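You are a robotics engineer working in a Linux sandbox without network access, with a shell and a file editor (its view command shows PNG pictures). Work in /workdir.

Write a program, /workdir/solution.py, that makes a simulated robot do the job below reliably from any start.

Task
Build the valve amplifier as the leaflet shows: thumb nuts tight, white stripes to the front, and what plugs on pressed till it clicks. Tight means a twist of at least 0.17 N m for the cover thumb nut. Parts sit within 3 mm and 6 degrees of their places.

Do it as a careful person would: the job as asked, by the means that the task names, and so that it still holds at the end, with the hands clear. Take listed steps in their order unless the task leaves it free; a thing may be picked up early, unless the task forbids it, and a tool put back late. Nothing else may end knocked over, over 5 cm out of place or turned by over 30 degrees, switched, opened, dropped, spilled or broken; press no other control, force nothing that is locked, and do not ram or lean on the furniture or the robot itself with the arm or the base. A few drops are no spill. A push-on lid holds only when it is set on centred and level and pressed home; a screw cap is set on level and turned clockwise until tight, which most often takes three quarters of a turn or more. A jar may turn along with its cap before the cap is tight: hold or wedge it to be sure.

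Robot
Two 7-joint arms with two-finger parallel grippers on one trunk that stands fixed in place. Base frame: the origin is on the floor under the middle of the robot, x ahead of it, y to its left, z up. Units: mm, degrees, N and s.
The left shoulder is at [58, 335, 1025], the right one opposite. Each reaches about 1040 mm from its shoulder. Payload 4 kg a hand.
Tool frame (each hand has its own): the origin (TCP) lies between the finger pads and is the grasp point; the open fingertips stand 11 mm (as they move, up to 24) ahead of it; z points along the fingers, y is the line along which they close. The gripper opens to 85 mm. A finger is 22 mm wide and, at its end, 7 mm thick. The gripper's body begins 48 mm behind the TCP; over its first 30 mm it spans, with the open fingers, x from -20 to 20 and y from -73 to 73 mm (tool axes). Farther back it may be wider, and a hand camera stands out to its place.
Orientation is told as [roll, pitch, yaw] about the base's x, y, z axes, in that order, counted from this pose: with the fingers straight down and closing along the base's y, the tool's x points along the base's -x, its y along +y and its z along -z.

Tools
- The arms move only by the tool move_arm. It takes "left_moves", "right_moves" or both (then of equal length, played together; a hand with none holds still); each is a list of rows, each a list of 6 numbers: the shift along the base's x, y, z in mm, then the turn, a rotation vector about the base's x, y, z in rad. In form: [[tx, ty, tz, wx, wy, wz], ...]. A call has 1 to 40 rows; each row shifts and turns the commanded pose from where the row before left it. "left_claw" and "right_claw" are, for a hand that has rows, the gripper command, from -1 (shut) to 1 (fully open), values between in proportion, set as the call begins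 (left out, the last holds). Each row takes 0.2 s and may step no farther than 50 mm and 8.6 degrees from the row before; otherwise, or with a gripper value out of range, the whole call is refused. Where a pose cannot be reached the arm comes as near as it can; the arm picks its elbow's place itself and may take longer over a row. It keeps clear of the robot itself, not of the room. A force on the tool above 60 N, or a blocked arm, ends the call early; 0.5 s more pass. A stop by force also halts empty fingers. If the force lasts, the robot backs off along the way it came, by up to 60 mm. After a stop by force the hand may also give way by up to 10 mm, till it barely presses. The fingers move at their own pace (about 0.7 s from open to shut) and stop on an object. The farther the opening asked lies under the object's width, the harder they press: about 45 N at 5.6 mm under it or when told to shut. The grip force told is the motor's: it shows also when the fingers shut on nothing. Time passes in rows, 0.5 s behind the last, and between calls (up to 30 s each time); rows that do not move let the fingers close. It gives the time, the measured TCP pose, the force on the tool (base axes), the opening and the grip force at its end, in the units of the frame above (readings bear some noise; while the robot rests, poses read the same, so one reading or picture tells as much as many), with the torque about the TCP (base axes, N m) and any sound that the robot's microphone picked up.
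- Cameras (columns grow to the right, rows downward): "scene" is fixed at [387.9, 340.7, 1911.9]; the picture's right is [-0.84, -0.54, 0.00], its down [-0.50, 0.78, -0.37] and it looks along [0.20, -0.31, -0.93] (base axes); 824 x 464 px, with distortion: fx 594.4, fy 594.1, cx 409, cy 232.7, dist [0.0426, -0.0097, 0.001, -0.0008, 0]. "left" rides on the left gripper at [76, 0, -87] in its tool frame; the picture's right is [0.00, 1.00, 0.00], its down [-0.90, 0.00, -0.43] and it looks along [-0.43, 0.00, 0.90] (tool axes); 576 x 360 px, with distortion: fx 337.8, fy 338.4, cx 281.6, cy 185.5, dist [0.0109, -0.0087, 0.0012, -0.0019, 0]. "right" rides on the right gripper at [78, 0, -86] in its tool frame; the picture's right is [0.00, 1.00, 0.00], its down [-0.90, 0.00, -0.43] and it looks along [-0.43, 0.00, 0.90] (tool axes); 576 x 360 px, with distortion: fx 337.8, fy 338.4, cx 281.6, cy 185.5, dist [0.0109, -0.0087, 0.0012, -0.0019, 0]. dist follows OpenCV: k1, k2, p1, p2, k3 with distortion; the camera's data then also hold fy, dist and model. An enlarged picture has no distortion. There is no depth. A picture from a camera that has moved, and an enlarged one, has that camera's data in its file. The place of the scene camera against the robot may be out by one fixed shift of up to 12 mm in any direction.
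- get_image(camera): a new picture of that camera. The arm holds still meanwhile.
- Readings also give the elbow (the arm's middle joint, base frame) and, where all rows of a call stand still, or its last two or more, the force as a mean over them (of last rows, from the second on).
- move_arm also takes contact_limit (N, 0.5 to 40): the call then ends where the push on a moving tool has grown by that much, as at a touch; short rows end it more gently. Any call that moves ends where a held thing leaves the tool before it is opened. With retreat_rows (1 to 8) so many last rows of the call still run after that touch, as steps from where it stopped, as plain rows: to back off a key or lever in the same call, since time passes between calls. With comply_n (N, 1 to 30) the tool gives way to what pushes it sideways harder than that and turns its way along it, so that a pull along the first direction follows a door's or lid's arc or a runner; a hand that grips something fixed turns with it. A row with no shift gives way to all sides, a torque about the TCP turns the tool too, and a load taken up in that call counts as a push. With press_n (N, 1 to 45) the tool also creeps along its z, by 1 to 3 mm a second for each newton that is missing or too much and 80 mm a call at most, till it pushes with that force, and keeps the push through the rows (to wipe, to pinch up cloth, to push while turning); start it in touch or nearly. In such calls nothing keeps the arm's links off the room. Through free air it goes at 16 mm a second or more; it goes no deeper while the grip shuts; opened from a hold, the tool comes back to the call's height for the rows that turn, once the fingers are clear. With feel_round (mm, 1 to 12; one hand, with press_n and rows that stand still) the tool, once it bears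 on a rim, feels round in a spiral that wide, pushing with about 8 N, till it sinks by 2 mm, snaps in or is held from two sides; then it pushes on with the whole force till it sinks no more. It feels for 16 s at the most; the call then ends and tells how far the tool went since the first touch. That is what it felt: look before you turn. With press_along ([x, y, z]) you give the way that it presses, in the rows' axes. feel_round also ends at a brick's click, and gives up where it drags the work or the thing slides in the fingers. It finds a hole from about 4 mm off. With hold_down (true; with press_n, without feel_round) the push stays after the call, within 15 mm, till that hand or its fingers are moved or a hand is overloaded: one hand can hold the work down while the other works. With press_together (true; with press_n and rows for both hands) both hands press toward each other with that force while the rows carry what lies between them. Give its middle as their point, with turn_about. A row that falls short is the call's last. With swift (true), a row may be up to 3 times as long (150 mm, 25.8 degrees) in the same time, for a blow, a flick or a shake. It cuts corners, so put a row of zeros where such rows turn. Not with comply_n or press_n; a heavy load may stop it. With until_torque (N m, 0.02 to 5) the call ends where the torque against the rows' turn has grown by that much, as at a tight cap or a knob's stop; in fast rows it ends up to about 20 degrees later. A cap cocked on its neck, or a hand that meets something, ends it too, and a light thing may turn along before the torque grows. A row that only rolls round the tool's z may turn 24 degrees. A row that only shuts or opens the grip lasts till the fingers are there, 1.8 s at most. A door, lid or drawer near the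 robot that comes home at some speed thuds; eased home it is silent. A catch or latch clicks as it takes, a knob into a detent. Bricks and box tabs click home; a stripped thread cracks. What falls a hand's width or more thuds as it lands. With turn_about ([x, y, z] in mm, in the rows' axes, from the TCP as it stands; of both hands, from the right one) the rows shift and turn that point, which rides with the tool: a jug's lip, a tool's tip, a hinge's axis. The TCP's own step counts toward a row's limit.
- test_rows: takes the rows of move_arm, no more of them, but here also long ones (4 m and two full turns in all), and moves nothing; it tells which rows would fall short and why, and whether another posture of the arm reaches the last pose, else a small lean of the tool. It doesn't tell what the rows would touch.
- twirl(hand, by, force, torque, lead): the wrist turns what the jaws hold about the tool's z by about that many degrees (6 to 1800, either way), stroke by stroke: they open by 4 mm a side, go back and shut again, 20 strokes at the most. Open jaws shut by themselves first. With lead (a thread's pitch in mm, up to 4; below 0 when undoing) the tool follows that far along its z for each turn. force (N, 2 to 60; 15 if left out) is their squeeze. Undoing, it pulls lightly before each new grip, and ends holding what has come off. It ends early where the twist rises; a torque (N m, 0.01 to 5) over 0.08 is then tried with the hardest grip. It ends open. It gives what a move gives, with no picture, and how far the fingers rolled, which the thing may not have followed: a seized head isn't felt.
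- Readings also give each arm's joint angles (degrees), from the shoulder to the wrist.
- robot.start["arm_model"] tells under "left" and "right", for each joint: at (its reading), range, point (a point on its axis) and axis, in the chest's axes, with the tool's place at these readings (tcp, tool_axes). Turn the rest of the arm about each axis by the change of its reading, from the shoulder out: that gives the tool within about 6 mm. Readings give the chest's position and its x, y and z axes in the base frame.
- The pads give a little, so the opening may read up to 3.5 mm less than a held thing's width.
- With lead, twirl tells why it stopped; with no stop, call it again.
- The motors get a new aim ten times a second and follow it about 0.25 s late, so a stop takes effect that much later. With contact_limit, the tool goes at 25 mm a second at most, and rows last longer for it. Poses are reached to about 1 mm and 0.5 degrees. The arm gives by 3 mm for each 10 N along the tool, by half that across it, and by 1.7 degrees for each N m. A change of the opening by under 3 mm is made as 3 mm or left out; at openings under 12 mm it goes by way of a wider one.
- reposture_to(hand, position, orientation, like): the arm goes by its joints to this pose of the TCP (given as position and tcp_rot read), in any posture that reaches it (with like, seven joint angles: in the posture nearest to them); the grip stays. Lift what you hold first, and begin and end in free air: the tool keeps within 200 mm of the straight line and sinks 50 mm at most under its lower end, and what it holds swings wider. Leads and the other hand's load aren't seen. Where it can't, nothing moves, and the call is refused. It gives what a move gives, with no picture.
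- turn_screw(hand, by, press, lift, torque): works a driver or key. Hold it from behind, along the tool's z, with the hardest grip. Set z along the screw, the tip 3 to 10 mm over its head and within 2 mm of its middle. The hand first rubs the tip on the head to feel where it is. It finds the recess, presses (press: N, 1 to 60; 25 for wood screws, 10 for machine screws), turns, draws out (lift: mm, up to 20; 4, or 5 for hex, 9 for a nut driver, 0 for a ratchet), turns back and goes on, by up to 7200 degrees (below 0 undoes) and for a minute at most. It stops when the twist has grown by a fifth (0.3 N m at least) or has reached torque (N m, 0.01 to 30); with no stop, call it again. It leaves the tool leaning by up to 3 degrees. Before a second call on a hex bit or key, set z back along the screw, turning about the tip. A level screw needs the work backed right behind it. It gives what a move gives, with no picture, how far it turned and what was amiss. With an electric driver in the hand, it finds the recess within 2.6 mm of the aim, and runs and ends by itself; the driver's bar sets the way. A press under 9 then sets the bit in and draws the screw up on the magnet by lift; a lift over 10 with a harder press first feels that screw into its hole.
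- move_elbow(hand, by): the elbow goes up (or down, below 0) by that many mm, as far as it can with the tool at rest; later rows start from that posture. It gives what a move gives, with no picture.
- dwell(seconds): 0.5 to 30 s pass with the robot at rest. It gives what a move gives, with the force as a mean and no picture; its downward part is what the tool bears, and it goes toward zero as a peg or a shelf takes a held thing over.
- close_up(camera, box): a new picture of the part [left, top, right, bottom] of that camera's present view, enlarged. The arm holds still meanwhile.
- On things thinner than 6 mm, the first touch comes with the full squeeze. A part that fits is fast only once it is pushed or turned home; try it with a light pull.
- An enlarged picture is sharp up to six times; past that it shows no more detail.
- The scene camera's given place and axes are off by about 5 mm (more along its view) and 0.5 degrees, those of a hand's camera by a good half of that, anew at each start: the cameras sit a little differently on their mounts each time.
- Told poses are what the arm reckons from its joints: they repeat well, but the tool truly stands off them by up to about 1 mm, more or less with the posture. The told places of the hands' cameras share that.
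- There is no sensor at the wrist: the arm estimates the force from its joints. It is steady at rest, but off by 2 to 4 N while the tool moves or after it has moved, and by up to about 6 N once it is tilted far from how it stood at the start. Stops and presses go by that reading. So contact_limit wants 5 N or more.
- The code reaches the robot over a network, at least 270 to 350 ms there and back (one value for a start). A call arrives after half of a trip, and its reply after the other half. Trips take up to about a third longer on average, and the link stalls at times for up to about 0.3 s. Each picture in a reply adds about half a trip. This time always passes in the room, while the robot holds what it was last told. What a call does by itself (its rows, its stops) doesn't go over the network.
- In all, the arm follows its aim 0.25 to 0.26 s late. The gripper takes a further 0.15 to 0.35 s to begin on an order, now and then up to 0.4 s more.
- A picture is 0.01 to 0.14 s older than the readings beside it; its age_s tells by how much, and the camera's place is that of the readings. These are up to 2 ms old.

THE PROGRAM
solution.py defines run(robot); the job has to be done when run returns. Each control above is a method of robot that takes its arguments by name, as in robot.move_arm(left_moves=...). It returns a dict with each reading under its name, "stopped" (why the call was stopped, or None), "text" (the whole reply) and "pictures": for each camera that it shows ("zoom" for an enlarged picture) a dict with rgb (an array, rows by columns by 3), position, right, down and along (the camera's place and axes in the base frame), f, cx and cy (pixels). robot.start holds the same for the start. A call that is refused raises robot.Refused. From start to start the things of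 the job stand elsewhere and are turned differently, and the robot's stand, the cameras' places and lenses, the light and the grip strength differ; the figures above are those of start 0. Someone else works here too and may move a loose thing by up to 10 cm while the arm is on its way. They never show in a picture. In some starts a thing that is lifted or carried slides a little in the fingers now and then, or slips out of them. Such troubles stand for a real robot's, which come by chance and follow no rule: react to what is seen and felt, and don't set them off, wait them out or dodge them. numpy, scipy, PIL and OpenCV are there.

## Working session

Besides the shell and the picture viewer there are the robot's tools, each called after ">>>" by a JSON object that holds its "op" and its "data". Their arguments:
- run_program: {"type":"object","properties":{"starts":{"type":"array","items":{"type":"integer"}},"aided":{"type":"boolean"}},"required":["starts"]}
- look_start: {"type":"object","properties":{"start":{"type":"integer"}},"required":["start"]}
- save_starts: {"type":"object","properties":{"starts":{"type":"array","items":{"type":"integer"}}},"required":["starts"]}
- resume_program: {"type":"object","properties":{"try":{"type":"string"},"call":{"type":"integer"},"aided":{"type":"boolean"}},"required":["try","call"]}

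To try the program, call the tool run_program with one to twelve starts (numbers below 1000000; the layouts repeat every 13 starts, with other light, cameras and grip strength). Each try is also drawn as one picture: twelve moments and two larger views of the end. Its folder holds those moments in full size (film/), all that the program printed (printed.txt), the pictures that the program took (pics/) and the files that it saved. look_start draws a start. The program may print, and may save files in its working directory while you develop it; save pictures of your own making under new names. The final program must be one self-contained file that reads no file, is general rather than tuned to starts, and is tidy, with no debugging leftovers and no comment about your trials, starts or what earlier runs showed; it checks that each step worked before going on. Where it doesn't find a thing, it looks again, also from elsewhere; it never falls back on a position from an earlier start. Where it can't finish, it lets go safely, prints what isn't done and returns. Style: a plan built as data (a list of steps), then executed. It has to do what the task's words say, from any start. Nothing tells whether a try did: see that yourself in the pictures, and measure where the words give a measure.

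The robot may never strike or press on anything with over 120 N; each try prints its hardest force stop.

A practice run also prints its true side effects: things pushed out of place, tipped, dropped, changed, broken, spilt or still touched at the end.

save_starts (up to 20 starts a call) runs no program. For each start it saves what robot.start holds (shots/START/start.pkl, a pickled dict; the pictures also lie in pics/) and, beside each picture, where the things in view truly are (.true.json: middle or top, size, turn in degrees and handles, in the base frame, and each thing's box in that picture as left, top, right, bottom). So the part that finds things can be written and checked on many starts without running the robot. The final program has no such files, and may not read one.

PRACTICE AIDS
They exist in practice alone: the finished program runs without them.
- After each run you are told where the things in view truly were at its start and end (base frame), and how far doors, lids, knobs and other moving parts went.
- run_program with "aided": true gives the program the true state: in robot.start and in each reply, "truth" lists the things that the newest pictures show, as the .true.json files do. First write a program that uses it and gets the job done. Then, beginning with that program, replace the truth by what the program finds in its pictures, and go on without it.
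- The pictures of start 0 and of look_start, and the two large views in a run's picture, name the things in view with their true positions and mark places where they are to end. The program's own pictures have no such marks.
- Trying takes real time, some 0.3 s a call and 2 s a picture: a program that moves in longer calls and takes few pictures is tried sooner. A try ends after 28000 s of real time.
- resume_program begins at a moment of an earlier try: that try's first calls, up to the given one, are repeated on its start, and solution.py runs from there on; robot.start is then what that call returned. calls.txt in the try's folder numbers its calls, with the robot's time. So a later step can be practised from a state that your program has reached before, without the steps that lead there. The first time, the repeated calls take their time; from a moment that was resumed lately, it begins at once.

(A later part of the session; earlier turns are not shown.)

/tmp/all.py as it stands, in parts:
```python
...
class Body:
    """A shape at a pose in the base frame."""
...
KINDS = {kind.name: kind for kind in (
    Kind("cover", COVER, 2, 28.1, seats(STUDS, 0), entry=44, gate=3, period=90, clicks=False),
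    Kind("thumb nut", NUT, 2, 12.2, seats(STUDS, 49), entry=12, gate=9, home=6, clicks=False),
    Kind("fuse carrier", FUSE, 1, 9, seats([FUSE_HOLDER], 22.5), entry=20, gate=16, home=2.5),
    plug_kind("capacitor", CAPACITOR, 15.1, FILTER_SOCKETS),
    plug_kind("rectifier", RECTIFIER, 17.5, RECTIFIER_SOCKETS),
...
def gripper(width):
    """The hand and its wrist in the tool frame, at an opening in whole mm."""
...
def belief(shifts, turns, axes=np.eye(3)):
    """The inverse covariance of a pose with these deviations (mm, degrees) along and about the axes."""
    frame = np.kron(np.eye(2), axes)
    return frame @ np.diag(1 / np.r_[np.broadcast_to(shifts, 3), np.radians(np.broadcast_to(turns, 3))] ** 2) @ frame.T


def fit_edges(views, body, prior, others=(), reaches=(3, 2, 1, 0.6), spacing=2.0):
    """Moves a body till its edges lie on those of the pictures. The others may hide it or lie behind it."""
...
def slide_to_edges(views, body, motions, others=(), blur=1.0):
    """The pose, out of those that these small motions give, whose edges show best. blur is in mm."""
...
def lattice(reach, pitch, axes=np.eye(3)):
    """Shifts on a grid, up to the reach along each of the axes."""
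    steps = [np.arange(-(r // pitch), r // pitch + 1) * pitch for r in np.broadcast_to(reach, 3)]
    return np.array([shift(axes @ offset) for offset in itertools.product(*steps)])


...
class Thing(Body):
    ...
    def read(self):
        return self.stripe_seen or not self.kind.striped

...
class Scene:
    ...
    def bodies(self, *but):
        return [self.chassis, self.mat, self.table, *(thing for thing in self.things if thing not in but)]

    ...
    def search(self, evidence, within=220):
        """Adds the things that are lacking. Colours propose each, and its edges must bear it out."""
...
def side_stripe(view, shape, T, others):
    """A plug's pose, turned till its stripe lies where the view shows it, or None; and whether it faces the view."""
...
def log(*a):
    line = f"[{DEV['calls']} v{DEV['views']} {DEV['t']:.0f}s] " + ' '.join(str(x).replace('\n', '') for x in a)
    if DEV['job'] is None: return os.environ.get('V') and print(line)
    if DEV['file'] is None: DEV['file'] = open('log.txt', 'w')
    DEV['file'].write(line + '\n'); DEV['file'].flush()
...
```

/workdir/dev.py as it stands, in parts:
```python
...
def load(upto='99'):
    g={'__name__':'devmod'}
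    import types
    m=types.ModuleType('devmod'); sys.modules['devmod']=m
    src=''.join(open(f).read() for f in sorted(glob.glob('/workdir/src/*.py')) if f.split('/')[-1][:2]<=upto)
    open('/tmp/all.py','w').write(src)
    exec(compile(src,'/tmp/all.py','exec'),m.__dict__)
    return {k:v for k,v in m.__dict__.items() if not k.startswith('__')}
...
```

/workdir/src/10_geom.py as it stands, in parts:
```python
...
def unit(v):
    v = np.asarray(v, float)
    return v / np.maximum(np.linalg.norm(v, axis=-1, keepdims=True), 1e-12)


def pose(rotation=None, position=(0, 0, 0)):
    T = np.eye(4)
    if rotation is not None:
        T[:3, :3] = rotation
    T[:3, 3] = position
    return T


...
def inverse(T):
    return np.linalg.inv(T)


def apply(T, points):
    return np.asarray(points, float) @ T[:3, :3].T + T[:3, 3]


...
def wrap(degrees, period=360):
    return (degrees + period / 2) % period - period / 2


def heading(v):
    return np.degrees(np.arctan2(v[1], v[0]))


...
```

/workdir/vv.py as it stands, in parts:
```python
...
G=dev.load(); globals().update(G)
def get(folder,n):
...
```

```bash
cd /workdir && cat > t89.py <<'E'
# twist error (estimate - truth) of plugs, at the grasp view and at the views while held
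from vv import *
import re,glob
for f in sorted(glob.glob('runs/027*/log.txt')+glob.glob('runs/031*/log.txt')):
    folder=f[:-8]; kind=None; out=[]; rec=None
    for l in open(f):
        m=re.search(r'v(\d+) .*\] plan (\D+?) \[([^]]*)\] (\d+) (\w+).*tilts (\d+) (\d+).*(True|False)$',l)
        if m: kind=m[2]; pos=np.array(m[3].split(),float); seat=m[8]=='True'; desc=f"{m[5][0]}{m[6]}"
        if not kind or not KINDS[kind].plug or not seat: continue
        m=re.search(r'v(\d+) \d+s\] (at grasp|line up|check)',l)
        if not m: continue
        n=int(m[1]); d=pickle.load(open(f'{folder}/v/{n}.pkl','rb'))
        if not d['truth']: continue
        def near(p):
            c=[t for t in d['truth'] if kind.split()[0] in t['name']]
            t=min(c,key=lambda t:np.linalg.norm(np.array(t['centre'])-p),default=None)
            return t if t and np.linalg.norm(np.array(t['centre'])-p)<25 else None
        mid=KINDS[kind].shape.middle
        if m[2]=='at grasp':
            T=min((T for k,T,*_ in d['things'] if k==kind),key=lambda T:np.linalg.norm(apply(T,mid)-pos)); t=near(apply(T,mid))
            rec=[n,kind[:3],desc,t and round(wrap(heading(T[:3,0])-t['yaw']),1),None,None]; out.append(rec)
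        elif m[2]=='line up' and rec and d['load']:
            T=d['load'][0][1]; t=near(apply(T,mid))
            if t: rec[4]=round(wrap(heading(T[:3,0])-t['yaw']),1)
        elif m[2]=='check' and rec and ' True ' in l and rec[5] is None: rec[5]=float(l.split()[-1])
    print(folder[5:],' | '.join(' '.join(map(str,r)) for r in out))
E
OMP_NUM_THREADS=1 python3 t89.py | cut -c1-420
```

```text
027_start149 77 cap l20 -0.7 -0.0 -0.1 | 111 cap l30 0.1 0.8 -0.9 | 119 rec l10 -0.1 -0.3 -0.4 | 130 pow l10 0.4 -0.2 -1.0 | 141 pow l10 -0.2 -0.8 -0.5 | 150 pow l20 0.1 -0.0 0.0 | 171 pow l30 2.0 8.0 -7.8 | 181 pow r8 -0.1 -0.1 0.5 | 188 dri r20 0.1 -0.0 -0.8 | 195 dri r30 0.8 0.7 -0.7
027_start150 63 cap l19 1.8 1.2 1.8 | 84 cap l29 0.2 -0.1 0.2 | 97 rec l10 1.0 1.0 -1.0 | 105 pow l10 0.2 0.2 -0.8 | 113 pow l10 0.1 0.8 -2.0 | 125 pow l20 -1.0 -1.0 1.9 | 135 pow r20 -0.5 -0.1 0.7 | 143 dri l0 -0.7 -0.6 -0.2 | 150 dri l20 -0.0 0.1 -1.3
027_start164 202 cap l10 -0.4 -0.3 0.9 | 222 cap l1 -0.6 -0.1 0.2 | 230 rec l0 -0.1 -0.0 0.1 | 238 pow l10 0.2 -0.0 0.8 | 246 pow l10 1.3 0.9 -0.2 | 254 pow l0 -0.7 -0.7 -0.1 | 264 pow l0 -0.3 0.2 -0.5 | 272 dri l20 0.2 0.0 0.1 | 280 dri l10 -0.8 -6.5 6.7 | 299 dri l10 -0.1 0.1 -0.0
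027_start165 70 cap l20 -1.1 -1.7 1.3 | 98 cap l30 -0.4 -0.6 -0.3 | 106 rec l10 -0.4 -0.2 -0.2 | 114 pow l10 -0.6 -1.1 0.1 | 124 pow l10 -0.8 -0.8 1.1 | 132 pow l20 0.5 -0.0 1.0 | 142 pow l30 -0.4 0.3 -0.1 | 150 dri l0 -0.2 0.1 -0.8 | 158 dri l20 -1.7 -2.1 1.0
027_start166 64 cap l30 0.2 -0.5 0.3 | 86 cap l20 -0.7 -0.3 1.3 | 98 rec l10 0.1 0.7 -0.3 | 106 pow l30 0.6 0.6 -1.2 | 114 pow l20 -0.1 2.8 -3.2 | 122 pow l10 -0.5 -0.5 -0.5 | 133 pow l0 0.3 -0.0 1.4 | 141 dri l30 0.1 -0.0 -0.9 | 149 dri l0 0.6 -0.3 -0.0
027_start167 63 cap l20 0.1 0.1 -1.2 | 80 cap l30 0.6 0.8 -1.6 | 90 rec l10 0.1 0.0 -0.9 | 98 pow l10 -0.1 0.1 -0.1 | 106 pow l10 -0.6 -1.0 1.0 | 116 pow l30 0.0 -0.0 1.3 | 129 pow r20 0.3 -0.1 -0.6 | 137 dri r20 -0.2 -0.1 -0.4 | 145 dri l20 0.6 0.3 -1.0
027_start168 55 cap l20 -0.3 -0.6 -0.0 | 112 cap l20 1.1 -3.6 2.5 | 122 rec l10 0.4 0.9 1.3 | 131 pow l0 -0.3 0.1 -1.1 | 142 pow l10 -0.4 -0.1 0.1 | 149 pow l20 0.0 0.1 1.2 | 170 pow l20 -0.4 -0.7 0.6 | 180 dri l0 -0.1 0.1 -0.1 | 188 dri l10 2.0 2.0 -1.3
031_start169 54 cap l20 -0.4 -0.5 0.6 | 70 cap l20 0.3 0.8 -2.0 | 79 rec l10 0.5 0.7 1.4 | 86 pow l0 0.1 0.5 0.6 | 93 pow l10 -0.4 -0.3 0.9 | 100 pow l20 0.2 0.5 0.8 | 109 pow l20 0.7 0.5 -0.8 | 117 dri l0 0.4 0.5 -0.5 | 125 dri l10 0.2 0.3 -0.3
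031_start170 56 cap l20 -2.3 None None | 64 cap l20 -0.0 -0.1 -1.0 | 83 cap l30 -0.8 -6.2 7.0 | 95 cap r20 -0.9 None None | 97 cap r19 -0.9 None None | 107 rec l20 -0.4 -0.5 -0.9 | 115 pow l10 -0.4 -0.5 -0.9 | 125 pow l10 4.8 4.4 -5.5 | 135 pow l8 0.2 -1.1 -0.6 | 142 pow l20 0.4 -0.0 0.3 | 154 pow l20 0.3 0.0 0.2 | 164 dri l0 -0.1 -0.3 0.0 | 172 dri l20 0.2 0.3 -0.4
031_start171 63 cap l19 0.4 0.1 -0.8 | 90 cap l37 0.7 0.3 -0.0 | 101 rec l20 0.0 -0.1 0.0 | 111 pow l10 0.1 0.4 -1.1 | 121 pow l10 -0.3 -0.7 0.7 | 129 pow l20 0.8 0.8 -0.6 | 138 pow l30 1.2 1.0 -0.3 | 146 dri l0 -0.0 0.2 -0.2 | 166 dri l20 0.1 -0.3 None | 174 dri l20 -4.5 -4.9 None | 182 dri l20 -2.0 -1.7 None | 190 dri l20 -0.7 0.1 0.1
031_start172 102 cap l19 -1.6 -3.0 3.4 | 120 cap l19 -0.5 -0.5 0.6 | 129 rec l10 0.1 0.3 -0.5 | 139 pow l0 -0.3 -0.0 0.1 | 147 pow l10 -0.7 -1.0 1.2 | 155 pow l20 -0.8 -0.2 1.9 | 165 pow l20 -1.1 -6.8 7.3 | 177 pow r9 0.1 0.8 -0.5 | 185 dri r20 -0.2 0.1 0.0 | 202 dri l10 0.9 0.2 None | 209 dri l10 0.7 0.5 None | 218 dri l10 0.9 0.4 None | 225 dri l10 0.4 0.5 None | 232 dri l10 0.7 1.2 None | 239 dri l10 0.4 0.5 None 
031_start173 58 cap l20 -1.0 -1.1 0.7 | 72 cap l30 -2.5 -2.6 1.2 | 82 rec l10 0.6 1.2 -0.8 | 90 pow l10 0.6 1.4 -1.7 | 98 pow l10 -1.9 -2.0 1.4 | 106 pow r20 0.0 0.3 1.4 | 114 pow r38 0.3 0.3 0.6 | 122 dri r20 0.2 0.1 0.0 | 132 dri r30 1.8 0.9 -1.5
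031_start174 58 cap l19 -0.0 -0.1 -1.1 | 80 cap l29 1.5 2.8 -3.0 | 90 rec l20 -0.4 -1.0 -0.2 | 100 pow l10 0.5 0.0 -1.0 | 108 pow l10 -0.4 -0.6 1.1 | 119 pow l20 -0.7 -0.9 1.2 | 127 pow l30 -0.1 0.1 -0.6 | 135 dri l0 -0.0 0.1 -0.4 | 143 dri l20 -2.5 -3.0 2.7
031_start177 59 cap l10 -0.5 -1.0 0.7 | 75 cap l10 -0.3 0.8 -0.4 | 86 rec l0 0.2 1.0 -0.0 | 96 pow l10 0.2 0.1 0.7 | 103 pow l10 -0.3 -0.0 1.2 | 111 pow l0 0.6 1.0 -0.3 | 123 pow l0 -0.2 -0.4 0.4 | 131 dri l20 0.2 11.3 -10.4 | 147 dri r7 6.8 7.0 -6.3 | 159 dri r10 0.0 0.3 -0.9 | 166 dri l10 0.7 6.9 -6.2 | 185 dri l9 0.6 -0.2 0.3
```

```bash
cd /workdir && for c in "027_start149 171" "027_start164 280" "027_start168 112" "031_start172 165" "031_start177 131" "031_start177 166"; do set -- $c; echo == $c; n=$(grep -n " v$2 .*at grasp" runs/$1/log.txt | cut -d: -f1); sed -n "$((n-1)),$((n+9))p" runs/$1/log.txt | grep -vE "chassis|witness" | cut -c1-190; done
```

```text
== 027_start149 171
[590 v170 1213s]     mv l 6 {'limit': 9} at [726.9 335.8 834. ] err [ 0.3 -1.5 -0.5] 0.6 F [-0.7  1.   0.2] Mz 0.28 w 45.4 q [-21  48 -26  89  20  19   7] 
[591 v171 1213s] at grasp 0.98 94 3.7 [ 0.1 -0.1  1.   0.5  0.2  0. ] hand off [-0.6  0.4  1.2]
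[592 v171 1215s]     mv l 1 {'limit': 9} at [726.6 337.  835.8] err [-0.2  0.1  0.3] 0.1 F [-0.3  0.7 -0.2] Mz 0.21 w 45.4 q [-21  48 -26  89  20  19   8] 
[593 v171 1217s]     mv l 1 {'_claw': -1.0} at [726.5 336.9 835.7] err [-0.3 -0.   0.2] 0.1 F [-0.5  0.7 -0.1] Mz 0.18 w 28.8 q [-21  48 -26  89  20  19   8] 
[594 v171 1218s]     mv l 2 {} at [726.9 337.3 858. ] err [0.1 0.4 0.5] 0.1 F [-0.4  1.3  0. ] Mz 0.13 w 28.8 q [-22  46 -27  88  20  22   8] 
[595 v171 1222s]     mv l 14 {} at [ 679.4 -141.7  940.3] err [-0.  -0.1  1.1] 0.2 F [-0.6  0.9 -0.3] Mz 0.19 w 28.8 q [ 43  56  -6  43  30  62 -55] 
[597 v173 1222s] held 2 0.81 128 4.88 [[-0.5  0.3 -0.4] [ 0.3  0.3 -0. ]] 0.8 126 4.89 [[-0.6  0.3 -0.5] [ 0.2  0.4 -0. ]]
[597 v173 1222s] line up [-0.2  0.5 58.4] 0.4 0.57
[598 v173 1228s]     mv l 6 {'limit': 9} at [ 678.8 -142.1  895.9] err [-0.  -0.7 -2. ] 0.4 F [-0.7  0.  -2. ] Mz 0.1 w 28.8 q [ 44  58  -4  47  31  56 -58] 
== 027_start164 280
[779 v279 2373s]     mv l 5 {'limit': 9} at [658.6 313.2 820.5] err [ 0.6 -0.5 -0.2] 0.4 F [-0.4 -2.   2.5] Mz -0.1 w 43.2 q [ 4 59  3 53 -1 78  9] 
[780 v280 2373s] at grasp 0.75 166 3.8 [-0.1  0.2 -0.2 -0.1 -0.2 -0. ] hand off [ 0.2  0.1 -0. ]
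[781 v280 2375s]     mv l 1 {'_claw': -1.0} at [659.1 313.3 821. ] err [ 1.1 -0.4  0.5] 0.1 F [-0.6 -1.9  2.7] Mz -0.09 w 26.7 q [ 4 59  3 53 -1 78  9] 
[782 v280 2377s]     mv l 2 {} at [659.4 313.4 842.7] err [ 1.4 -0.3  0.2] 0.2 F [-0.9 -3.   1.8] Mz -0.25 w 26.7 q [ 4 58  3 52 -1 81 10] 
[783 v280 2382s]     mv l 22 {} at [714.2 143.1 919.9] err [1.4 0.3 1.2] 0.5 F [ 0.2 -2.7  2.2] Mz 0.04 w 26.7 q [  28   52   34   54  -32   72 -142] 
[785 v282 2382s] held 2 0.75 157 4.78 [[ 0.1  0.1 -0.2] [ 0.  -0.2 -0. ]] 0.72 146 5.01 [[ 0.3  0.1  0. ] [ 0.1  1.4 -0. ]]
[785 v282 2382s] line up [ 1.9  1.9 51.7] 1.1 2.78
[786 v282 2387s]     mv l 5 {'limit': 9} at [711.8 142.  884.3] err [0.4 0.3 0.5] 0.7 F [ 0.7 -1.5  3.4] Mz 0.17 w 26.7 q [  28   53   32   59  -34   66 -141] 
== 027_start168 112
[440 v111 965s]     mv l 4 {'limit': 9} at [578.9 383.7 837.2] err [-0.5  0.2 -0.1] 0.3 F [-0.6  0.6  0. ] Mz 0.17 w 46.1 q [ 9 53 19 66 -4 78 36] 
[441 v112 965s] at grasp 0.66 216 4.1 [ 0.6 -0.4  0.8 -0.1 -0.2  0. ] hand off [-0.8 -0.4  0.9]
[442 v112 968s]     mv l 1 {'_claw': -1.0} at [578.9 383.7 837.9] err [-0.2 -0.4  0.4] 0.1 F [-0.7  0.3  0.2] Mz 0.26 w 29.5 q [ 9 53 19 66 -4 78 36] 
[443 v112 969s]     mv l 2 {} at [578.7 383.5 859.3] err [-0.4 -0.6 -0.2] 0.2 F [-1.8  0.2 -1.1] Mz -0.01 w 29.5 q [ 9 52 19 65 -4 81 36] 
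[444 v112 975s]     mv l 26 {} at [756.1 -21.2 938.2] err [-1.1 -1.8  1.1] 0.2 F [ 0.3 -1.2  0.5] Mz 0.1 w 29.2 q [  38   62   47   36  -46   73 -162] 
[446 v114 975s] held 2 0.79 322 6.08 [[ 0.4 -0.1 -4.8] [-0.2 -0.9 -0. ]] 0.79 325 6.07 [[ 0.4 -0.1 -4.8] [-0.2 -1.  -0. ]]
[446 v114 975s] line up [ 0.4 -1.6 48.5] 0.6 1.77
[447 v114 980s]     mv l 5 {'limit': 9} at [756.7 -20.1 904.4] err [-0.4 -0.9 -0.3] 0.2 F [ 0.5 -0.7  0.7] Mz 0.14 w 29.2 q [  38   64   46   38  -46   70 -161] 
== 031_start172 165
[592 v164 1242s]     mv l 5 {'limit': 9} at [650.6 389.8 841.5] err [ 0.1 -0.6 -0.7] 0.3 F [-0.9 -1.2  1.1] Mz 0.03 w 44.5 q [ -20   45   -7   83  -18   45 -102] 
[593 v165 1242s] at grasp 0.73 174 2.6 [ 0.6 -0.3  0.7  0.8  0.7 -0. ] hand off [ 1.4 -0.5  0.5]
[594 v165 1244s]     mv l 1 {'limit': 9} at [651.2 389.1 843.5] err [-0.2 -0.5  0.5] 0.1 F [-1.2 -0.5 -0.9] Mz 0.01 w 44.5 q [ -19   45   -7   83  -18   46 -102] 
[595 v165 1246s]     mv l 1 {'_claw': -1.0} at [651.2 389.2 843.7] err [-0.2 -0.4  0.7] 0.4 F [-1.  -0.5 -2.3] Mz -0.04 w 28.8 q [ -20   45   -8   83  -18   45 -102] 
[596 v165 1247s]     mv l 2 {} at [652.  389.4 864.9] err [ 0.6 -0.2 -0.1] 0.4 F [-1.9 -1.3  0.2] Mz 0.07 w 28.8 q [ -19   43   -7   82  -18   48 -103] 
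[597 v165 1251s]     mv l 15 {} at [684.5 -87.6 946.3] err [-0.2 -1.  -0.3] 0.6 F [0.  0.  1.4] Mz -0.09 w 28.8 q [  28   54   -3   43   -9   65 -147] 
[599 v167 1251s] held 2 0.75 186 5.07 [[-0.6  0.  -0.3] [ 0.   0.7 -0. ]] 0.76 188 5.14 [[-0.7  0.  -0.2] [ 0.   0.9 -0. ]]
[599 v167 1251s] line up [-0.1 -0.3 57. ] 0.2 0.29
[600 v167 1256s]     mv l 6 {'limit': 9} at [684.9 -85.9 905.6] err [ 1.   0.4 -0.1] 0.5 F [-1.9 -1.8  0.4] Mz 0.1 w 28.8 q [  28   56   -3   47  -10   59 -145] 
== 031_start177 131
[437 v130 947s]     mv l 5 {'limit': 9} at [578.  238.8 824.9] err [ 0.3 -0.8 -0.5] 0.4 F [ 1.8 -0.4 -0.5] Mz 0.07 w 43.2 q [   3   56  -32   70   39   80 -156] 
[438 v131 947s] at grasp 0.75 112 3.0 [ 0.1  0.2  0.1 -0.1 -0.2  0. ] hand off [-0.4 -0.2  0.3]
[439 v131 950s]     mv l 1 {'_claw': -1.0} at [578.  238.4 825.5] err [ 0.3 -1.1  0.4] 0.2 F [ 1.6 -0.4 -0.2] Mz 0.06 w 26.8 q [   3   56  -32   70   39   80 -156] 
[440 v131 952s]     mv l 2 {} at [577.3 238.8 847.7] err [-0.4 -0.7  0.6] 0.2 F [ 0.6 -0.1 -1.2] Mz 0.05 w 26.8 q [   3   54  -32   69   38   82 -154] 
[441 v131 957s]     mv l 22 {} at [686.1 -98.4 925.2] err [ 1.2 -0.8  0.4] 0.4 F [-0.9 -0.4  0.6] Mz 0.13 w 26.4 q [ 18  64 -60  45  58  70 -20] 
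[443 v133 957s] held 2 0.82 158 4.86 [[ 0.1 -0.  -0.4] [ 0.2  0.6 -0. ]] 0.83 157 4.9 [[ 0.2  0.  -0.3] [ 0.2  1.  -0. ]]
[443 v133 957s] line up [ 1.4 -0.  53.4] 0.6 1.45
[444 v133 961s]     mv l 5 {'limit': 9} at [684.2 -98.1 887.4] err [-0.1 -0.5 -0.1] 0.3 F [-1.8  1.1  1.2] Mz 0.07 w 26.4 q [ 17  66 -58  48  58  66 -23] 
== 031_start177 166
[533 v165 1122s]     mv l 5 {'limit': 9} at [657.7 317.3 819.9] err [-0.1 -1.1 -0.3] 0.4 F [ 1.2  2.  -0.4] Mz 0.01 w 42.8 q [-23  67 -56  58  42  80 -72] 
[534 v166 1122s] at grasp 0.8 186 3.5 [-1.1 -0.7  0.1  0.7 -0.2 -0. ] hand off [0.8 0.1 0.1]
[535 v166 1124s]     mv l 1 {'_claw': -1.0} at [657.9 317.2 820.6] err [ 0.7 -0.8  0.5] 0.0 F [ 1.2  2.  -0.4] Mz 0.01 w 26.8 q [-23  67 -56  58  42  80 -72] 
[536 v166 1126s]     mv l 2 {} at [658.3 317.9 842.7] err [ 1.1 -0.1  0.6] 0.1 F [ 1.1  1.3 -1.3] Mz -0.06 w 26.8 q [-22  66 -56  56  40  82 -72] 
[537 v166 1132s]     mv l 29 {} at [714.1 138.2 920.6] err [ 2.1 -0.8  0.9] 0.3 F [-0.2  0.1 -1.1] Mz 0.06 w 26.8 q [  0  67 -75  48  74  91 111] 
[539 v168 1132s] held 2 0.78 173 5.94 [[ 0.3 -0.1 -0.5] [ 0.1  0.3 -0. ]] 0.77 170 5.99 [[ 1.1  0.  -1.2] [-0.1  1.8  0. ]]
[539 v168 1132s] line up [ 1.6 -0.1 53.9] 0.7 1.79
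[540 v168 1137s]     mv l 5 {'limit': 9} at [711.6 138.3 882.1] err [-0.4 -0.7 -1. ] 0.3 F [-0.3 -2.7  0.6] Mz -0.05 w 26.8 q [ -2  70 -75  53  76  88 107] 
```

```bash
cd /workdir && cat vv.py; cat src/40_view.py
```

```text
import dev,pickle,sys,cv2,numpy as np
G=dev.load(); globals().update(G)
def get(folder,n):
    d=pickle.load(open(f'{folder}/v/{n}.pkl','rb'))
    v=View.__new__(View); v.rgb=cv2.imdecode(d['jpg'],cv2.IMREAD_COLOR).astype('f4'); v.told=d['told']; v.pose=d['pose']; v.f=d['f']; v.centre=d['centre']
    v.size=np.array(v.rgb.shape[1::-1]); v.softer={}; v.width=d['width']; v.tool=d['tool']
    v.hands=[Body(gripper(round(np.clip(v.width+2,0,85))),d['tool'])]
    S=thaw(folder,d) if d['chassis'] is not None else None
    held=None
    if d['load']:
        (n_,T,m,read),grasp,w=d['load']; held=Thing(KINDS[n_].shape.plain,d['tool']@inverse(grasp),KINDS[n_],m,read)
    return v,S,held,d
if __name__=='__main__':
    folder=sys.argv[1]; ims=[]
    plain='-p' in sys.argv
    for n in [a for a in sys.argv[2:] if a!='-p']:
        v,S,held,d=get(folder,int(n))
        bodies=[b for b in [S.chassis,*S.things]+([held] if held else []) if v.holds(b)] if S else []
        im=dev.overlay(G,v,[] if plain else bodies,S.bodies()+([held] if held else []) if S else [],S=1 if len(sys.argv)>6 else 1.4,spacing=2)
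        cv2.putText(im,n,(5,20),0,0.7,(255,255,0),2); ims.append(im)
    dev.save('vv',ims,2 if len(ims)<5 else 3)


# ---------------------------------------------------------------------------
# Pictures, and fitting a shape to its edges in them
# ---------------------------------------------------------------------------

class View:
    """A picture without distortion, and the pose of its camera (x right, y down, z ahead)."""

    def __init__(self, picture):
        self.hands, self.tool, self.width = [], None, None  # the hand that took it: as a body, and as its readings
        u, _, vt = np.linalg.svd(np.c_[picture["right"], picture["down"], picture["along"]])
        self.pose = self.told = pose(u @ vt, picture["position"])
        self.f, self.centre = picture["f"], np.array([picture["cx"], picture["cy"]])
        self.rgb = cv2.GaussianBlur(np.asarray(picture["rgb"], np.float32), (0, 0), 0.7)
        self.size, self.softer = np.array(self.rgb.shape[1::-1]), {}

    @property
    def eye(self):
        return self.pose[:3, 3]

    def project(self, points):
        p = (np.asarray(points, float) - self.eye) @ self.pose[:3, :3]
        return p[..., :2] / np.maximum(p[..., 2:], 1e-3) * self.f + self.centre

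    def rays(self, pixels):
        p = (np.asarray(pixels, float) - self.centre) / self.f
        return unit(np.concatenate([p, np.ones_like(p[..., :1])], -1) @ self.pose[:3, :3].T)

    def grain(self, points):
        """The size of a pixel in mm at these points."""
        return (np.asarray(points, float) - self.eye) @ self.pose[:3, 2] / self.f

    def shows(self, pixels, margin=2):
        return np.all((pixels >= margin) & (pixels <= self.size - 1 - margin), axis=-1)

    def holds(self, body):
        """Whether some of the body may be in the picture."""
        grain = self.grain(body.middle)
        return grain > 0 and self.shows(self.project(body.middle), -body.shape.radius / grain)

    def blurred(self, pixels):
        if pixels not in self.softer:
            self.softer[pixels] = cv2.GaussianBlur(self.rgb, (0, 0), pixels)
        return self.softer[pixels]

    def sample(self, pixels, image=None):
        image = self.rgb if image is None else image
        flat = np.asarray(pixels, np.float32).reshape(-1, 2)
        padded = np.resize(flat, (-(-len(flat) // 1024), 1024, 2))
        values = cv2.remap(image, padded, None, cv2.INTER_LINEAR, borderMode=cv2.BORDER_REPLICATE)
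        return values.reshape(-1, *image.shape[2:])[:len(flat)].reshape(*pixels.shape[:-1], *image.shape[2:])


class Outline:
    """The edges of a body that a view should show, with the change of colour expected across each."""

    def __init__(self, view, body, others, spacing):
        self.view = view
        local, tangents = body.shape.edges(apply(inverse(body.pose), view.eye), spacing)
        points = apply(body.pose, local)
        keep = view.shows(view.project(points), 4) & (view.grain(points) > 0)
        self.local, self.tangents = local[keep], tangents[keep]
        points, pixels, normals = self.at(body.pose)
        grain, reach = view.grain(points), np.linalg.norm(points - view.eye, axis=1)
        beside = normals * np.maximum(0.3 / grain, 1.0)[:, None]
        (d0, m0, o0), (d1, m1, o1) = (trace([body, *others, *view.hands], view.eye, view.rays(pixels + side * beside))
                                      for side in (-1, 1))
        slack = 2.5 + 3 * grain
        own = ((o0 == 0) & (np.abs(d0 - reach) < slack + 2)) | ((o1 == 0) & (np.abs(d1 - reach) < slack + 2))
        hidden = ((o0 != 0) & (d0 < reach - 2)) | ((o1 != 0) & (d1 < reach - 2)) | (np.minimum(d0, d1) < reach - slack - 3)
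        step = PALETTE[m1] - PALETTE[m0]
        vague = SHINY[m0] | SHINY[m1] | (m0 < 0) | (m1 < 0)
        clear = (m0 != m1) & (vague | (np.linalg.norm(step, axis=1) > 30))
        sides = np.c_[m0, m1]
        apart = (o0 != o1) | (np.maximum(d0, d1) > reach + slack + 6)
        unsure = np.isin(sides, [MATERIAL["glass"], MATERIAL["pins"]]).any(1) & (apart | SHINY[sides].all(1))
        unsure |= (sides == MATERIAL["wall"]).any(1)  # fainter than the shadow at its foot
        keep = own & ~hidden & clear & ~unsure
        self.local, self.tangents = self.local[keep], self.tangents[keep]
        self.step, self.vague = unit(step[keep]), (vague | (np.abs(step.mean(1)) < 20))[keep]
        self.strength = np.where(vague, 26, np.clip(0.25 * np.linalg.norm(step, axis=1), 13, 26))[keep]

    def at(self, T):
        """The edge points with the body at this pose, their pixels and their normals in the picture."""
        points = apply(T, self.local)
        pixels = self.view.project(points)
        along = unit(self.view.project(points + 0.1 * self.tangents @ T[:3, :3].T) - pixels)
        return points, pixels, np.c_[-along[:, 1], along[:, 0]]

    def responses(self, T, reach):
        """How much the picture looks like each edge, at offsets (mm) across it."""
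        points, pixels, normals = self.at(T)
        grain = self.view.grain(points)
        pitch = max(np.median(grain) * 0.7, reach / 25)
        count = int(np.ceil(reach / pitch)) + 3
        offsets = np.arange(-count, count + 1) * pitch
        spots = pixels[:, None] + normals[:, None] * (offsets / grain[:, None])[..., None]
        along = np.c_[normals[:, 1], -normals[:, 0]][:, None]
        colours = sum(self.view.sample(spots + k * along) for k in (-1.5, 0, 1.5)) / 3
        change = (colours[:, 4:] - colours[:, :-4] + colours[:, 3:-1] - colours[:, 1:-3]) / 1.5
        signed = np.maximum(np.einsum("ijk,ik->ij", change, self.step), 0)
        response = np.where(self.vague[:, None], 0.7 * np.linalg.norm(change, axis=2), signed)
        return offsets[2:-2], response * self.view.shows(spots[:, 2:-2])

    def measure(self, T, reach):
        """For each edge point: the offset (mm) of the likeliest edge nearby, and its weight."""
        offsets, response = self.responses(T, reach)
        inner = response[:, 1:-1]
        peak = (inner >= response[:, :-2]) & (inner > response[:, 2:])
        merit = peak * inner / (inner + 60) * np.exp(-0.5 * (offsets[1:-1] / reach) ** 2)
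        rows, best = np.arange(len(response)), merit.argmax(1) + 1
        before, here, after = (response[rows, best + k] for k in (-1, 0, 1))
        fraction = np.clip(0.5 * (after - before) / np.maximum(2 * here - before - after, 1e-6), -0.5, 0.5)
        weight = np.clip(1.3 * here / self.strength - 0.3, 0, 1) * (merit.max(1) > 0)
        return offsets[best] + fraction * (offsets[1] - offsets[0]), weight

    def jacobian(self, T, about):
        """How each edge point moves across its edge (mm) with a shift, and a turn about a point."""
        points, pixels, normals = self.at(T)
        slant = -np.sum(normals * (pixels - self.view.centre), axis=1) / self.view.f
        across = np.c_[normals, slant] @ self.view.pose[:3, :3].T
        return np.c_[across, np.cross(points - about, across)]


@dataclass
class Fit:
    pose: np.ndarray
    support: float = 0.0  # the share of the expected edges that were seen
    count: int = 0  # how many edge points were seen
    information: np.ndarray = None  # inverse covariance of the pose, about the shape's middle


def belief(shifts, turns, axes=np.eye(3)):
    """The inverse covariance of a pose with these deviations (mm, degrees) along and about the axes."""
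    frame = np.kron(np.eye(2), axes)
    return frame @ np.diag(1 / np.r_[np.broadcast_to(shifts, 3), np.radians(np.broadcast_to(turns, 3))] ** 2) @ frame.T


def fit_edges(views, body, prior, others=(), reaches=(3, 2, 1, 0.6), spacing=2.0):
    """Moves a body till its edges lie on those of the pictures. The others may hide it or lie behind it."""
    T, start, about = body.pose, body.pose, body.middle
    views = [view for view in views if view.holds(body)]
    fit = Fit(T)
    for reach in reaches:
        outlines = [Outline(view, Body(body.shape, T), others, spacing) for view in views]
        outlines = [outline for outline in outlines if len(outline.local) > 3]
        if not outlines:
            return Fit(T)
        for _ in range(2):
            rows, offsets, weights, noise = [], [], [], []
            for outline in outlines:
                grain = np.median(outline.view.grain(apply(T, outline.local)))
                offset, weight = outline.measure(T, max(reach, 1.5 * grain))
                rows.append(outline.jacobian(T, about))
                offsets.append(offset)
                weights.append(weight)
                noise.append(np.full(len(offset), max(0.15, 0.5 * grain)))
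            J, offsets, weights, noise = np.vstack(rows), *map(np.concatenate, (offsets, weights, noise))
            so_far, step = motion(start, T, about), np.zeros(6)
            for scale in (reach, reach / 2, reach / 3, reach / 4):
                misfit = (offsets - J @ step) / np.maximum(scale, noise)
                w = weights / (1 + misfit ** 2) ** 2 / (3 * np.maximum(noise, scale / 2)) ** 2
                information = J.T @ (J * w[:, None])
                step = np.linalg.solve(information + prior, J.T @ (w * offsets) - prior @ so_far)
            T = twist(step, about) @ T
        seen = weights * (np.abs(offsets - J @ step) < 3 * noise)
        fit = Fit(T, seen.sum() / len(seen), int(seen.sum()), information)
    return fit


def slide_to_edges(views, body, motions, others=(), blur=1.0):
    """The pose, out of those that these small motions give, whose edges show best. blur is in mm."""
    poses = np.asarray(motions) @ body.pose
    scores = np.zeros(len(poses))
    for view in (view for view in views if view.holds(body)):
        outline = Outline(view, body, others, max(2.0, body.shape.radius / 30))
        if len(outline.local) > 3:
            points, _, normals = outline.at(body.pose)
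            soft = max(1, blur / np.median(view.grain(points)))
            image = view.blurred(round(2 * soft) / 2)
            pixels = view.project(carried(poses, outline.local))
            change = view.sample(pixels + soft * normals, image) - view.sample(pixels - soft * normals, image)
            response = np.where(outline.vague, 0.7 * np.linalg.norm(change, axis=2), np.sum(change * outline.step, 2))
            scores += np.sum(np.tanh(response / 40) * view.shows(pixels), 1)
    return poses[scores.argmax()] if scores.any() else body.pose


def lattice(reach, pitch, axes=np.eye(3)):
    """Shifts on a grid, up to the reach along each of the axes."""
    steps = [np.arange(-(r // pitch), r // pitch + 1) * pitch for r in np.broadcast_to(reach, 3)]
    return np.array([shift(axes @ offset) for offset in itertools.product(*steps)])
```

```bash
cd /workdir && cat > t90.py <<'E'
# stripe of a held plug as seen in own / witness views
from vv import *
import re,glob,sys
G['log']=lambda *a: LOG.append(a)
LOG=[]
files=sorted(glob.glob('runs/027*/log.txt')+glob.glob('runs/031*/log.txt'))
res=[]
for f in files[int(sys.argv[1])::2]:
    folder=f[:-8]; kind=None; L=open(f).read().splitlines(); own=None
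    for i,l in enumerate(L):
        m=re.search(r'v(\d+) .*\] plan (\D+?) \[([^]]*)\] (\d+) (\w+).*tilts (\d+) (\d+).*(True|False)$',l)
        if m: kind=m[2]; seat=m[8]=='True'; busy=m[5]; pick=l[1:l.index(' ')]
        if not kind or not KINDS[kind].plug or not seat: continue
        m=re.search(r'v(\d+) \d+s\] held (\d)',l)
        if not m: continue
        n=int(m[1])
        for k in range(n-int(m[2])+1,n+1):
            v,S,held,d=get(folder,k)
            if not d['load']: continue
            i_busy=0 if busy=='left' else 1
            tool=d['tool'] if d['hand']==busy else d['hands'][i_busy][3]
            T=tool@inverse(d['load'][1]); K=KINDS[kind]
            c=[t for t in d['truth'] if kind.split()[0] in t['name'] and np.linalg.norm(np.array(t['centre'])-apply(T,K.shape.middle))<25]
            if not c: continue
            others=S.bodies()
            if d['hand']!=busy:
                v.hands.append(Body(gripper(round(d['widths'][i_busy]+2)),tool))
                T=slide_to_edges([v],Body(K.shape.plain,T),lattice((6,6,0),1,v.pose[:3,:3]),others)
                fit=fit_edges([v],Body(K.shape.plain,T),belief((2,2,0.3),(1,1,0.1),v.pose[:3,:3]),others,(1.5,1,0.6),1.0); T=fit.pose
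            LOG.clear(); T2,sq=side_stripe(v,K.shape,T,others)
            e=None if T2 is None else round(wrap(heading(T2[:3,0])-c[0]['yaw']),1)
            toeye=unit(v.eye-T[:3,3])@T[:3,:3]
            res.append((folder[5:],pick,k,kind[:3],'own' if d['hand']==busy else 'wit',round(np.linalg.norm(v.eye-T[:3,3])),round(-toeye[1],2),round(toeye[0],2),LOG[0][1],e,round(wrap(heading(T[:3,0])-c[0]['yaw']),1),round(T[2,3])))
            print(*res[-1],flush=True)
pickle.dump(res,open(f'/tmp/r90_{sys.argv[1]}.pkl','wb'))
E
cat dev.py | head -20; export OMP_NUM_THREADS=1; (timeout 550 python3 t90.py 0 > /tmp/a.txt 2>&1 & timeout 550 python3 t90.py 1 > /tmp/b.txt 2>&1; wait); wc -l /tmp/a.txt /tmp/b.txt; head -60 /tmp/a.txt
```

```text
import glob,pickle,sys,time
def load(upto='99'):
    g={'__name__':'devmod'}
    import types
    m=types.ModuleType('devmod'); sys.modules['devmod']=m
    src=''.join(open(f).read() for f in sorted(glob.glob('/workdir/src/*.py')) if f.split('/')[-1][:2]<=upto)
    open('/tmp/all.py','w').write(src)
    exec(compile(src,'/tmp/all.py','exec'),m.__dict__)
    return {k:v for k,v in m.__dict__.items() if not k.startswith('__')}
def overlay(G,view,bodies,others=(),S=2,spacing=1.5,fine=True):
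    import cv2,numpy as np
    im=cv2.resize(np.clip(view.rgb,0,255).astype('u1'),None,fx=S,fy=S,interpolation=cv2.INTER_CUBIC)
    for b in bodies:
        o=G['Outline'](view,b,[x for x in others if x is not b],spacing)
        if len(o.local)<2: continue
        P,px,n=o.at(b.pose); off,w=o.measure(b.pose,1.0); g=view.grain(P)
        for p,nn,f,ww,gg in zip(px,n,off,w,g):
            ok=ww>0.3 and abs(f)<max(.45,1.5*gg)
            cv2.circle(im,tuple(((p+.5)*S*16-8).astype(int)),16,(0,255,0) if ok else (255,0,255),-1,cv2.LINE_AA,4)
    return im
   5 /tmp/a.txt
   5 /tmp/b.txt
  10 total
Traceback (most recent call last):
  File "/workdir/t90.py", line 33, in <module>
    res.append((folder[5:],pick,k,kind[:3],'own' if d['hand']==busy else 'wit',round(np.linalg.norm(v.eye-T[:3,3])),round(-toeye[1],2),round(toeye[0],2),LOG[0][1],e,round(wrap(heading(T[:3,0])-c[0]['yaw']),1),round(T[2,3])))
                                                                                                                                                         ~~~^^^
IndexError: list index out of range
```

```bash
cd /workdir && sed -i "s/^G\['log'\]=/sys.modules['devmod'].log=/" t90.py; export OMP_NUM_THREADS=1; (timeout 560 python3 t90.py 0 > /tmp/a.txt 2>&1 & timeout 560 python3 t90.py 1 > /tmp/b.txt 2>&1; wait); wc -l /tmp/a.txt /tmp/b.txt; head -64 /tmp/a.txt
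```

```text
  346 /tmp/a.txt
  304 /tmp/b.txt
  650 total
027_start149 340 78 cap own 147 0.36 -0.61 15 None -0.0 877
027_start149 340 79 cap wit 757 0.58 0.71 113 0.5 -0.1 878
027_start149 340 80 cap own 147 0.36 -0.61 12 None -0.0 839
027_start149 340 81 cap wit 773 0.56 0.7 112 0.4 -0.3 839
027_start149 428 112 cap own 177 -0.04 0.06 0 None 0.8 877
027_start149 428 113 cap wit 687 0.64 0.63 164 1.3 0.8 877
027_start149 428 114 cap own 176 -0.04 0.05 0 None 0.8 839
027_start149 428 115 cap wit 704 0.61 0.63 160 1.4 -0.1 839
027_start149 452 120 rec own 156 -0.32 0.17 0 None 0.2 881
027_start149 452 121 rec wit 676 0.54 0.72 82 -8.9 -0.4 882
027_start149 452 122 rec own 156 -0.32 0.17 0 None -0.3 839
027_start149 452 123 rec wit 695 0.52 0.7 152 -0.9 -0.5 840
027_start149 480 131 pow own 151 -0.25 -0.27 0 None -0.2 880
027_start149 480 132 pow wit 769 0.47 0.79 8 None -0.5 882
027_start149 480 133 pow own 151 -0.26 -0.27 0 None -0.2 840
027_start149 480 134 pow wit 785 0.47 0.78 1 None -0.2 841
027_start149 507 142 pow own 162 0.41 -0.39 116 2.1 -0.3 880
027_start149 507 143 pow wit 722 0.51 0.76 135 -0.4 -0.1 883
027_start149 507 144 pow own 162 0.41 -0.39 137 0.8 -0.3 840
027_start149 507 145 pow wit 738 0.49 0.74 18 None -0.4 841
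027_start149 507 146 pow own 162 0.42 -0.4 121 0.6 -0.8 840
027_start149 507 147 pow wit 739 0.49 0.74 12 None -1.2 841
027_start149 531 151 pow own 160 0.18 -0.63 2 None -0.0 880
027_start149 531 152 pow wit 635 0.58 0.67 21 None -0.3 878
027_start149 531 153 pow own 161 0.18 -0.62 0 None -0.0 840
027_start149 531 154 pow wit 654 0.56 0.65 161 -0.5 0.2 839
027_start149 531 155 pow own 161 0.18 -0.62 0 None -0.0 839
027_start149 531 156 pow wit 654 0.56 0.65 168 -0.9 0.2 838
027_start149 586 172 pow own 171 -0.07 -0.01 0 None 8.0 881
027_start149 586 173 pow wit 594 0.62 0.61 138 -0.3 8.0 882
027_start149 586 174 pow own 171 -0.07 -0.01 0 None 8.0 837
027_start149 586 175 pow wit 617 0.59 0.59 152 -1.1 7.8 838
027_start149 615 182 pow own 144 0.44 0.46 147 -1.2 -0.2 880
027_start149 615 183 pow wit 802 0.46 -0.8 95 0.1 -0.1 880
027_start149 615 184 pow own 144 0.44 0.45 138 -1.3 -0.1 841
027_start149 615 185 pow wit 817 0.46 -0.79 107 1.4 -0.3 842
027_start149 638 189 dri own 145 0.62 0.37 185 -0.4 0.5 877
027_start149 638 190 dri wit 590 0.53 -0.68 128 1.3 0.5 876
027_start149 638 191 dri own 144 0.63 0.38 183 -0.7 -0.0 838
027_start149 638 192 dri wit 612 0.51 -0.66 143 0.6 0.1 838
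027_start149 660 196 dri own 156 -0.07 -0.05 0 None 0.7 875
027_start149 660 197 dri wit 777 0.4 -0.83 102 -0.1 1.0 876
027_start149 660 198 dri own 156 -0.07 -0.05 0 None 0.7 838
027_start149 660 199 dri wit 794 0.4 -0.81 96 -0.9 0.5 839
027_start149 660 200 dri own 156 -0.07 -0.05 0 None 0.7 839
027_start149 660 201 dri wit 792 0.4 -0.81 95 -0.5 0.6 840
027_start164 554 203 cap own 141 0.14 -0.63 0 None -0.8 877
027_start164 554 204 cap wit 630 -0.31 -0.82 0 None -0.8 878
027_start164 554 205 cap own 140 0.14 -0.63 0 None -0.3 839
027_start164 554 206 cap wit 647 -0.3 -0.8 0 None -0.1 840
027_start164 605 223 cap own 157 0.21 -0.42 0 None -0.1 877
027_start164 605 224 cap wit 717 -0.27 -0.86 16 None 0.1 877
027_start164 605 225 cap own 157 0.21 -0.42 0 None -0.1 839
027_start164 605 226 cap wit 734 -0.27 -0.84 12 None 0.2 840
027_start164 628 231 rec own 158 -0.21 0.41 0 None -0.0 880
027_start164 628 232 rec wit 695 -0.4 -0.81 2 None 0.3 880
027_start164 628 233 rec own 158 -0.21 0.41 0 None -0.0 839
027_start164 628 234 rec wit 714 -0.37 -0.8 0 None -0.5 842
027_start164 651 239 pow own 151 -0.4 0.45 0 None 0.0 880
027_start164 651 240 pow wit 600 -0.46 -0.74 0 None 0.3 883
027_start164 651 241 pow own 150 -0.4 0.45 0 None -0.0 839
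027_start164 651 242 pow wit 621 -0.43 -0.72 0 None -0.0 841
027_start164 676 247 pow own 154 -0.03 -0.34 0 None 0.9 879
027_start164 676 248 pow wit 648 -0.41 -0.79 0 None 0.5 880
```

```bash
cd /workdir && cat > t91.py <<'E'
import pickle,numpy as np,collections
R=pickle.load(open('/tmp/r90_0.pkl','rb'))+pickle.load(open('/tmp/r90_1.pkl','rb'))
for src in ('own','wit'):
  for lo,hi in ((30,70),(70,100),(100,130),(130,300)):
    e=np.array([r[9] for r in R if r[4]==src and r[9] is not None and lo<=r[8]<hi])
    if len(e): print(src,lo,hi,len(e),'med|e|',np.median(abs(e)).round(2),'>2.5:',(abs(e)>2.5).sum(),np.sort(abs(e))[-6:])
g=collections.defaultdict(list)
for r in R: g[r[0],r[1]].append(r)
by=collections.defaultdict(lambda:[0,0,0,0])
for k,rs in g.items():
    by[k[0]][0]+=1; by[k[0]][1]+=any(r[9] is not None and r[8]>70 for r in rs); by[k[0]][2]+=any(r[9] is not None and r[8]>70 and r[4]=='own' for r in rs);by[k[0]][3]+=any(r[9] is not None and r[8]>70 and r[4]=='wit' for r in rs)
    if max(abs(r[10]) for r in rs)>3.5: print(k,[(r[2],r[4],r[8],r[9],r[10]) for r in rs])
print(dict(by))
for r in R:
    if r[9] is not None and abs(r[9])>2.5: print(*r)
E
python3 t91.py | sed 's/np.float64//g' | cut -c1-330
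```

```text
own 30 70 14 med|e| 1.95 >2.5: 4 [2.2 2.3 2.9 3.3 4.2 5.1]
own 70 100 13 med|e| 0.7 >2.5: 0 [1.2 1.4 1.4 1.7 2.2 2.3]
own 100 130 24 med|e| 0.7 >2.5: 0 [1.1 1.1 1.7 1.9 1.9 2.1]
own 130 300 55 med|e| 0.4 >2.5: 0 [1.1 1.1 1.1 1.2 1.3 1.5]
wit 30 70 7 med|e| 11.2 >2.5: 6 [ 6.  10.5 11.2 12.4 12.7 13.2]
wit 70 100 15 med|e| 1.6 >2.5: 4 [1.6 2.1 3.2 3.5 4.  8.9]
wit 100 130 90 med|e| 0.7 >2.5: 5 [2.3 2.8 3.  3.1 3.2 4.1]
wit 130 300 84 med|e| 0.8 >2.5: 5 [ 2.5  3.   3.3  3.6  9.6 12.9]
('027_start149', '586') [(172, 'own', 0, None, (8.0)), (173, 'wit', 138, (-0.3), (8.0)), (174, 'own', 0, None, (8.0)), (175, 'wit', 152, (-1.1), (7.8))]
('027_start164', '774') [(281, 'own', 1, None, (-6.5)), (282, 'wit', 0, None, (-6.6)), (283, 'own', 1, None, (-6.5)), (284, 'wit', 0, None, (-6.5))]
('027_start168', '436') [(113, 'own', 141, (0.5), (-2.9)), (114, 'wit', 156, (2.2), (-3.5)), (115, 'own', 152, (-0.8), (-3.6)), (116, 'wit', 138, (0.1), (-4.2))]
('031_start170', '363') [(84, 'own', 0, None, (-6.2)), (85, 'wit', 150, (0.1), (-6.7)), (86, 'own', 0, None, (-6.2)), (87, 'wit', 150, (1.0), (-6.2)), (88, 'own', 0, None, (-6.2)), (89, 'wit', 146, (0.5), (-6.2))]
('031_start170', '490') [(126, 'own', 28, None, (4.9)), (127, 'wit', 0, None, (5.5)), (128, 'own', 29, None, (4.4)), (129, 'wit', 31, (-13.2), (4.4))]
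('031_start172', '588') [(166, 'own', 15, None, (-6.8)), (167, 'wit', 163, (1.1), (-6.6)), (168, 'own', 21, None, (-6.3)), (169, 'wit', 146, (-0.6), (-7.0)), (170, 'own', 43, (2.9), (-6.8)), (171, 'wit', 138, (-1.6), (-6.8))]
('031_start171', '654') [(175, 'own', 163, (0.2), (-4.9)), (176, 'wit', 2, None, (-5.2)), (177, 'own', 158, (0.2), (-4.9)), (178, 'wit', 0, None, (-5.1))]
('031_start177', '433') [(132, 'own', 88, (-0.3), (10.8)), (133, 'wit', 0, None, (10.8)), (134, 'own', 81, (0.4), (11.3)), (135, 'wit', 0, None, (10.8))]
('031_start177', '476') [(148, 'own', 112, (0.7), (7.0)), (149, 'wit', 1, None, (7.0)), (150, 'own', 96, (-0.1), (7.0)), (151, 'wit', 0, None, (7.0))]
('031_start177', '528') [(167, 'own', 1, None, (0.8)), (168, 'wit', 0, None, (0.9)), (169, 'own', 2, None, (6.9)), (170, 'wit', 7, None, (6.8))]
{'027_start149': [10, 9, 3, 9], '027_start164': [10, 1, 1, 0], '027_start166': [9, 0, 0, 0], '027_start168': [9, 9, 4, 8], '031_start170': [10, 8, 1, 7], '031_start172': [20, 20, 14, 20], '031_start174': [9, 9, 0, 9], '027_start150': [9, 7, 3, 6], '027_start165': [9, 7, 1, 7], '027_start167': [9, 9, 1, 9], '031_start169': [9, 8,
027_start149 452 121 rec wit 676 0.54 0.72 82 -8.9 -0.4 882
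027_start168 536 151 pow wit 678 0.55 0.71 130 12.9 0.0 876
027_start168 650 190 dri wit 601 0.52 0.69 101 -4.1 1.9 876
031_start170 490 129 pow wit 742 0.49 0.74 31 -13.2 4.4 838
031_start170 623 174 dri wit 562 0.54 0.65 156 -3.0 -0.2 876
031_start172 488 130 rec own 150 0.33 -0.52 44 5.1 0.3 880
031_start172 488 131 rec wit 724 0.51 0.75 98 -3.2 0.0 880
031_start172 588 170 pow own 158 0.36 -0.57 43 2.9 -6.8 839
031_start172 621 181 pow wit 779 0.48 -0.77 55 -11.2 1.0 839
031_start174 540 145 dri wit 574 0.55 0.65 117 -3.1 -3.0 877
027_start150 397 99 rec wit 683 0.56 0.71 128 3.2 1.5 880
027_start150 545 151 dri own 155 0.36 -0.62 41 3.3 -0.4 877
027_start150 545 152 dri wit 567 0.55 0.65 134 -3.6 -0.5 878
027_start150 545 153 dri own 155 0.37 -0.63 60 4.2 0.0 838
027_start165 468 116 pow wit 767 0.48 0.79 38 -12.4 -0.1 880
027_start165 495 128 pow wit 738 0.5 0.73 51 -10.5 -0.9 840
027_start165 591 160 dri wit 560 0.55 0.64 131 -3.3 -2.1 877
027_start167 371 92 rec wit 680 0.55 0.71 106 2.8 0.0 879
027_start167 527 147 dri wit 566 0.55 0.65 110 -3.0 0.6 876
031_start169 311 81 rec wit 615 0.47 0.73 57 -6.0 0.2 880
031_start169 311 83 rec wit 636 0.46 0.71 61 12.7 0.6 841
031_start169 354 95 pow wit 662 0.44 0.77 93 4.0 -0.3 879
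031_start169 377 102 pow wit 572 0.51 0.68 90 3.5 0.1 880
031_start173 346 86 rec wit 705 0.53 0.7 145 9.6 1.1 841
```

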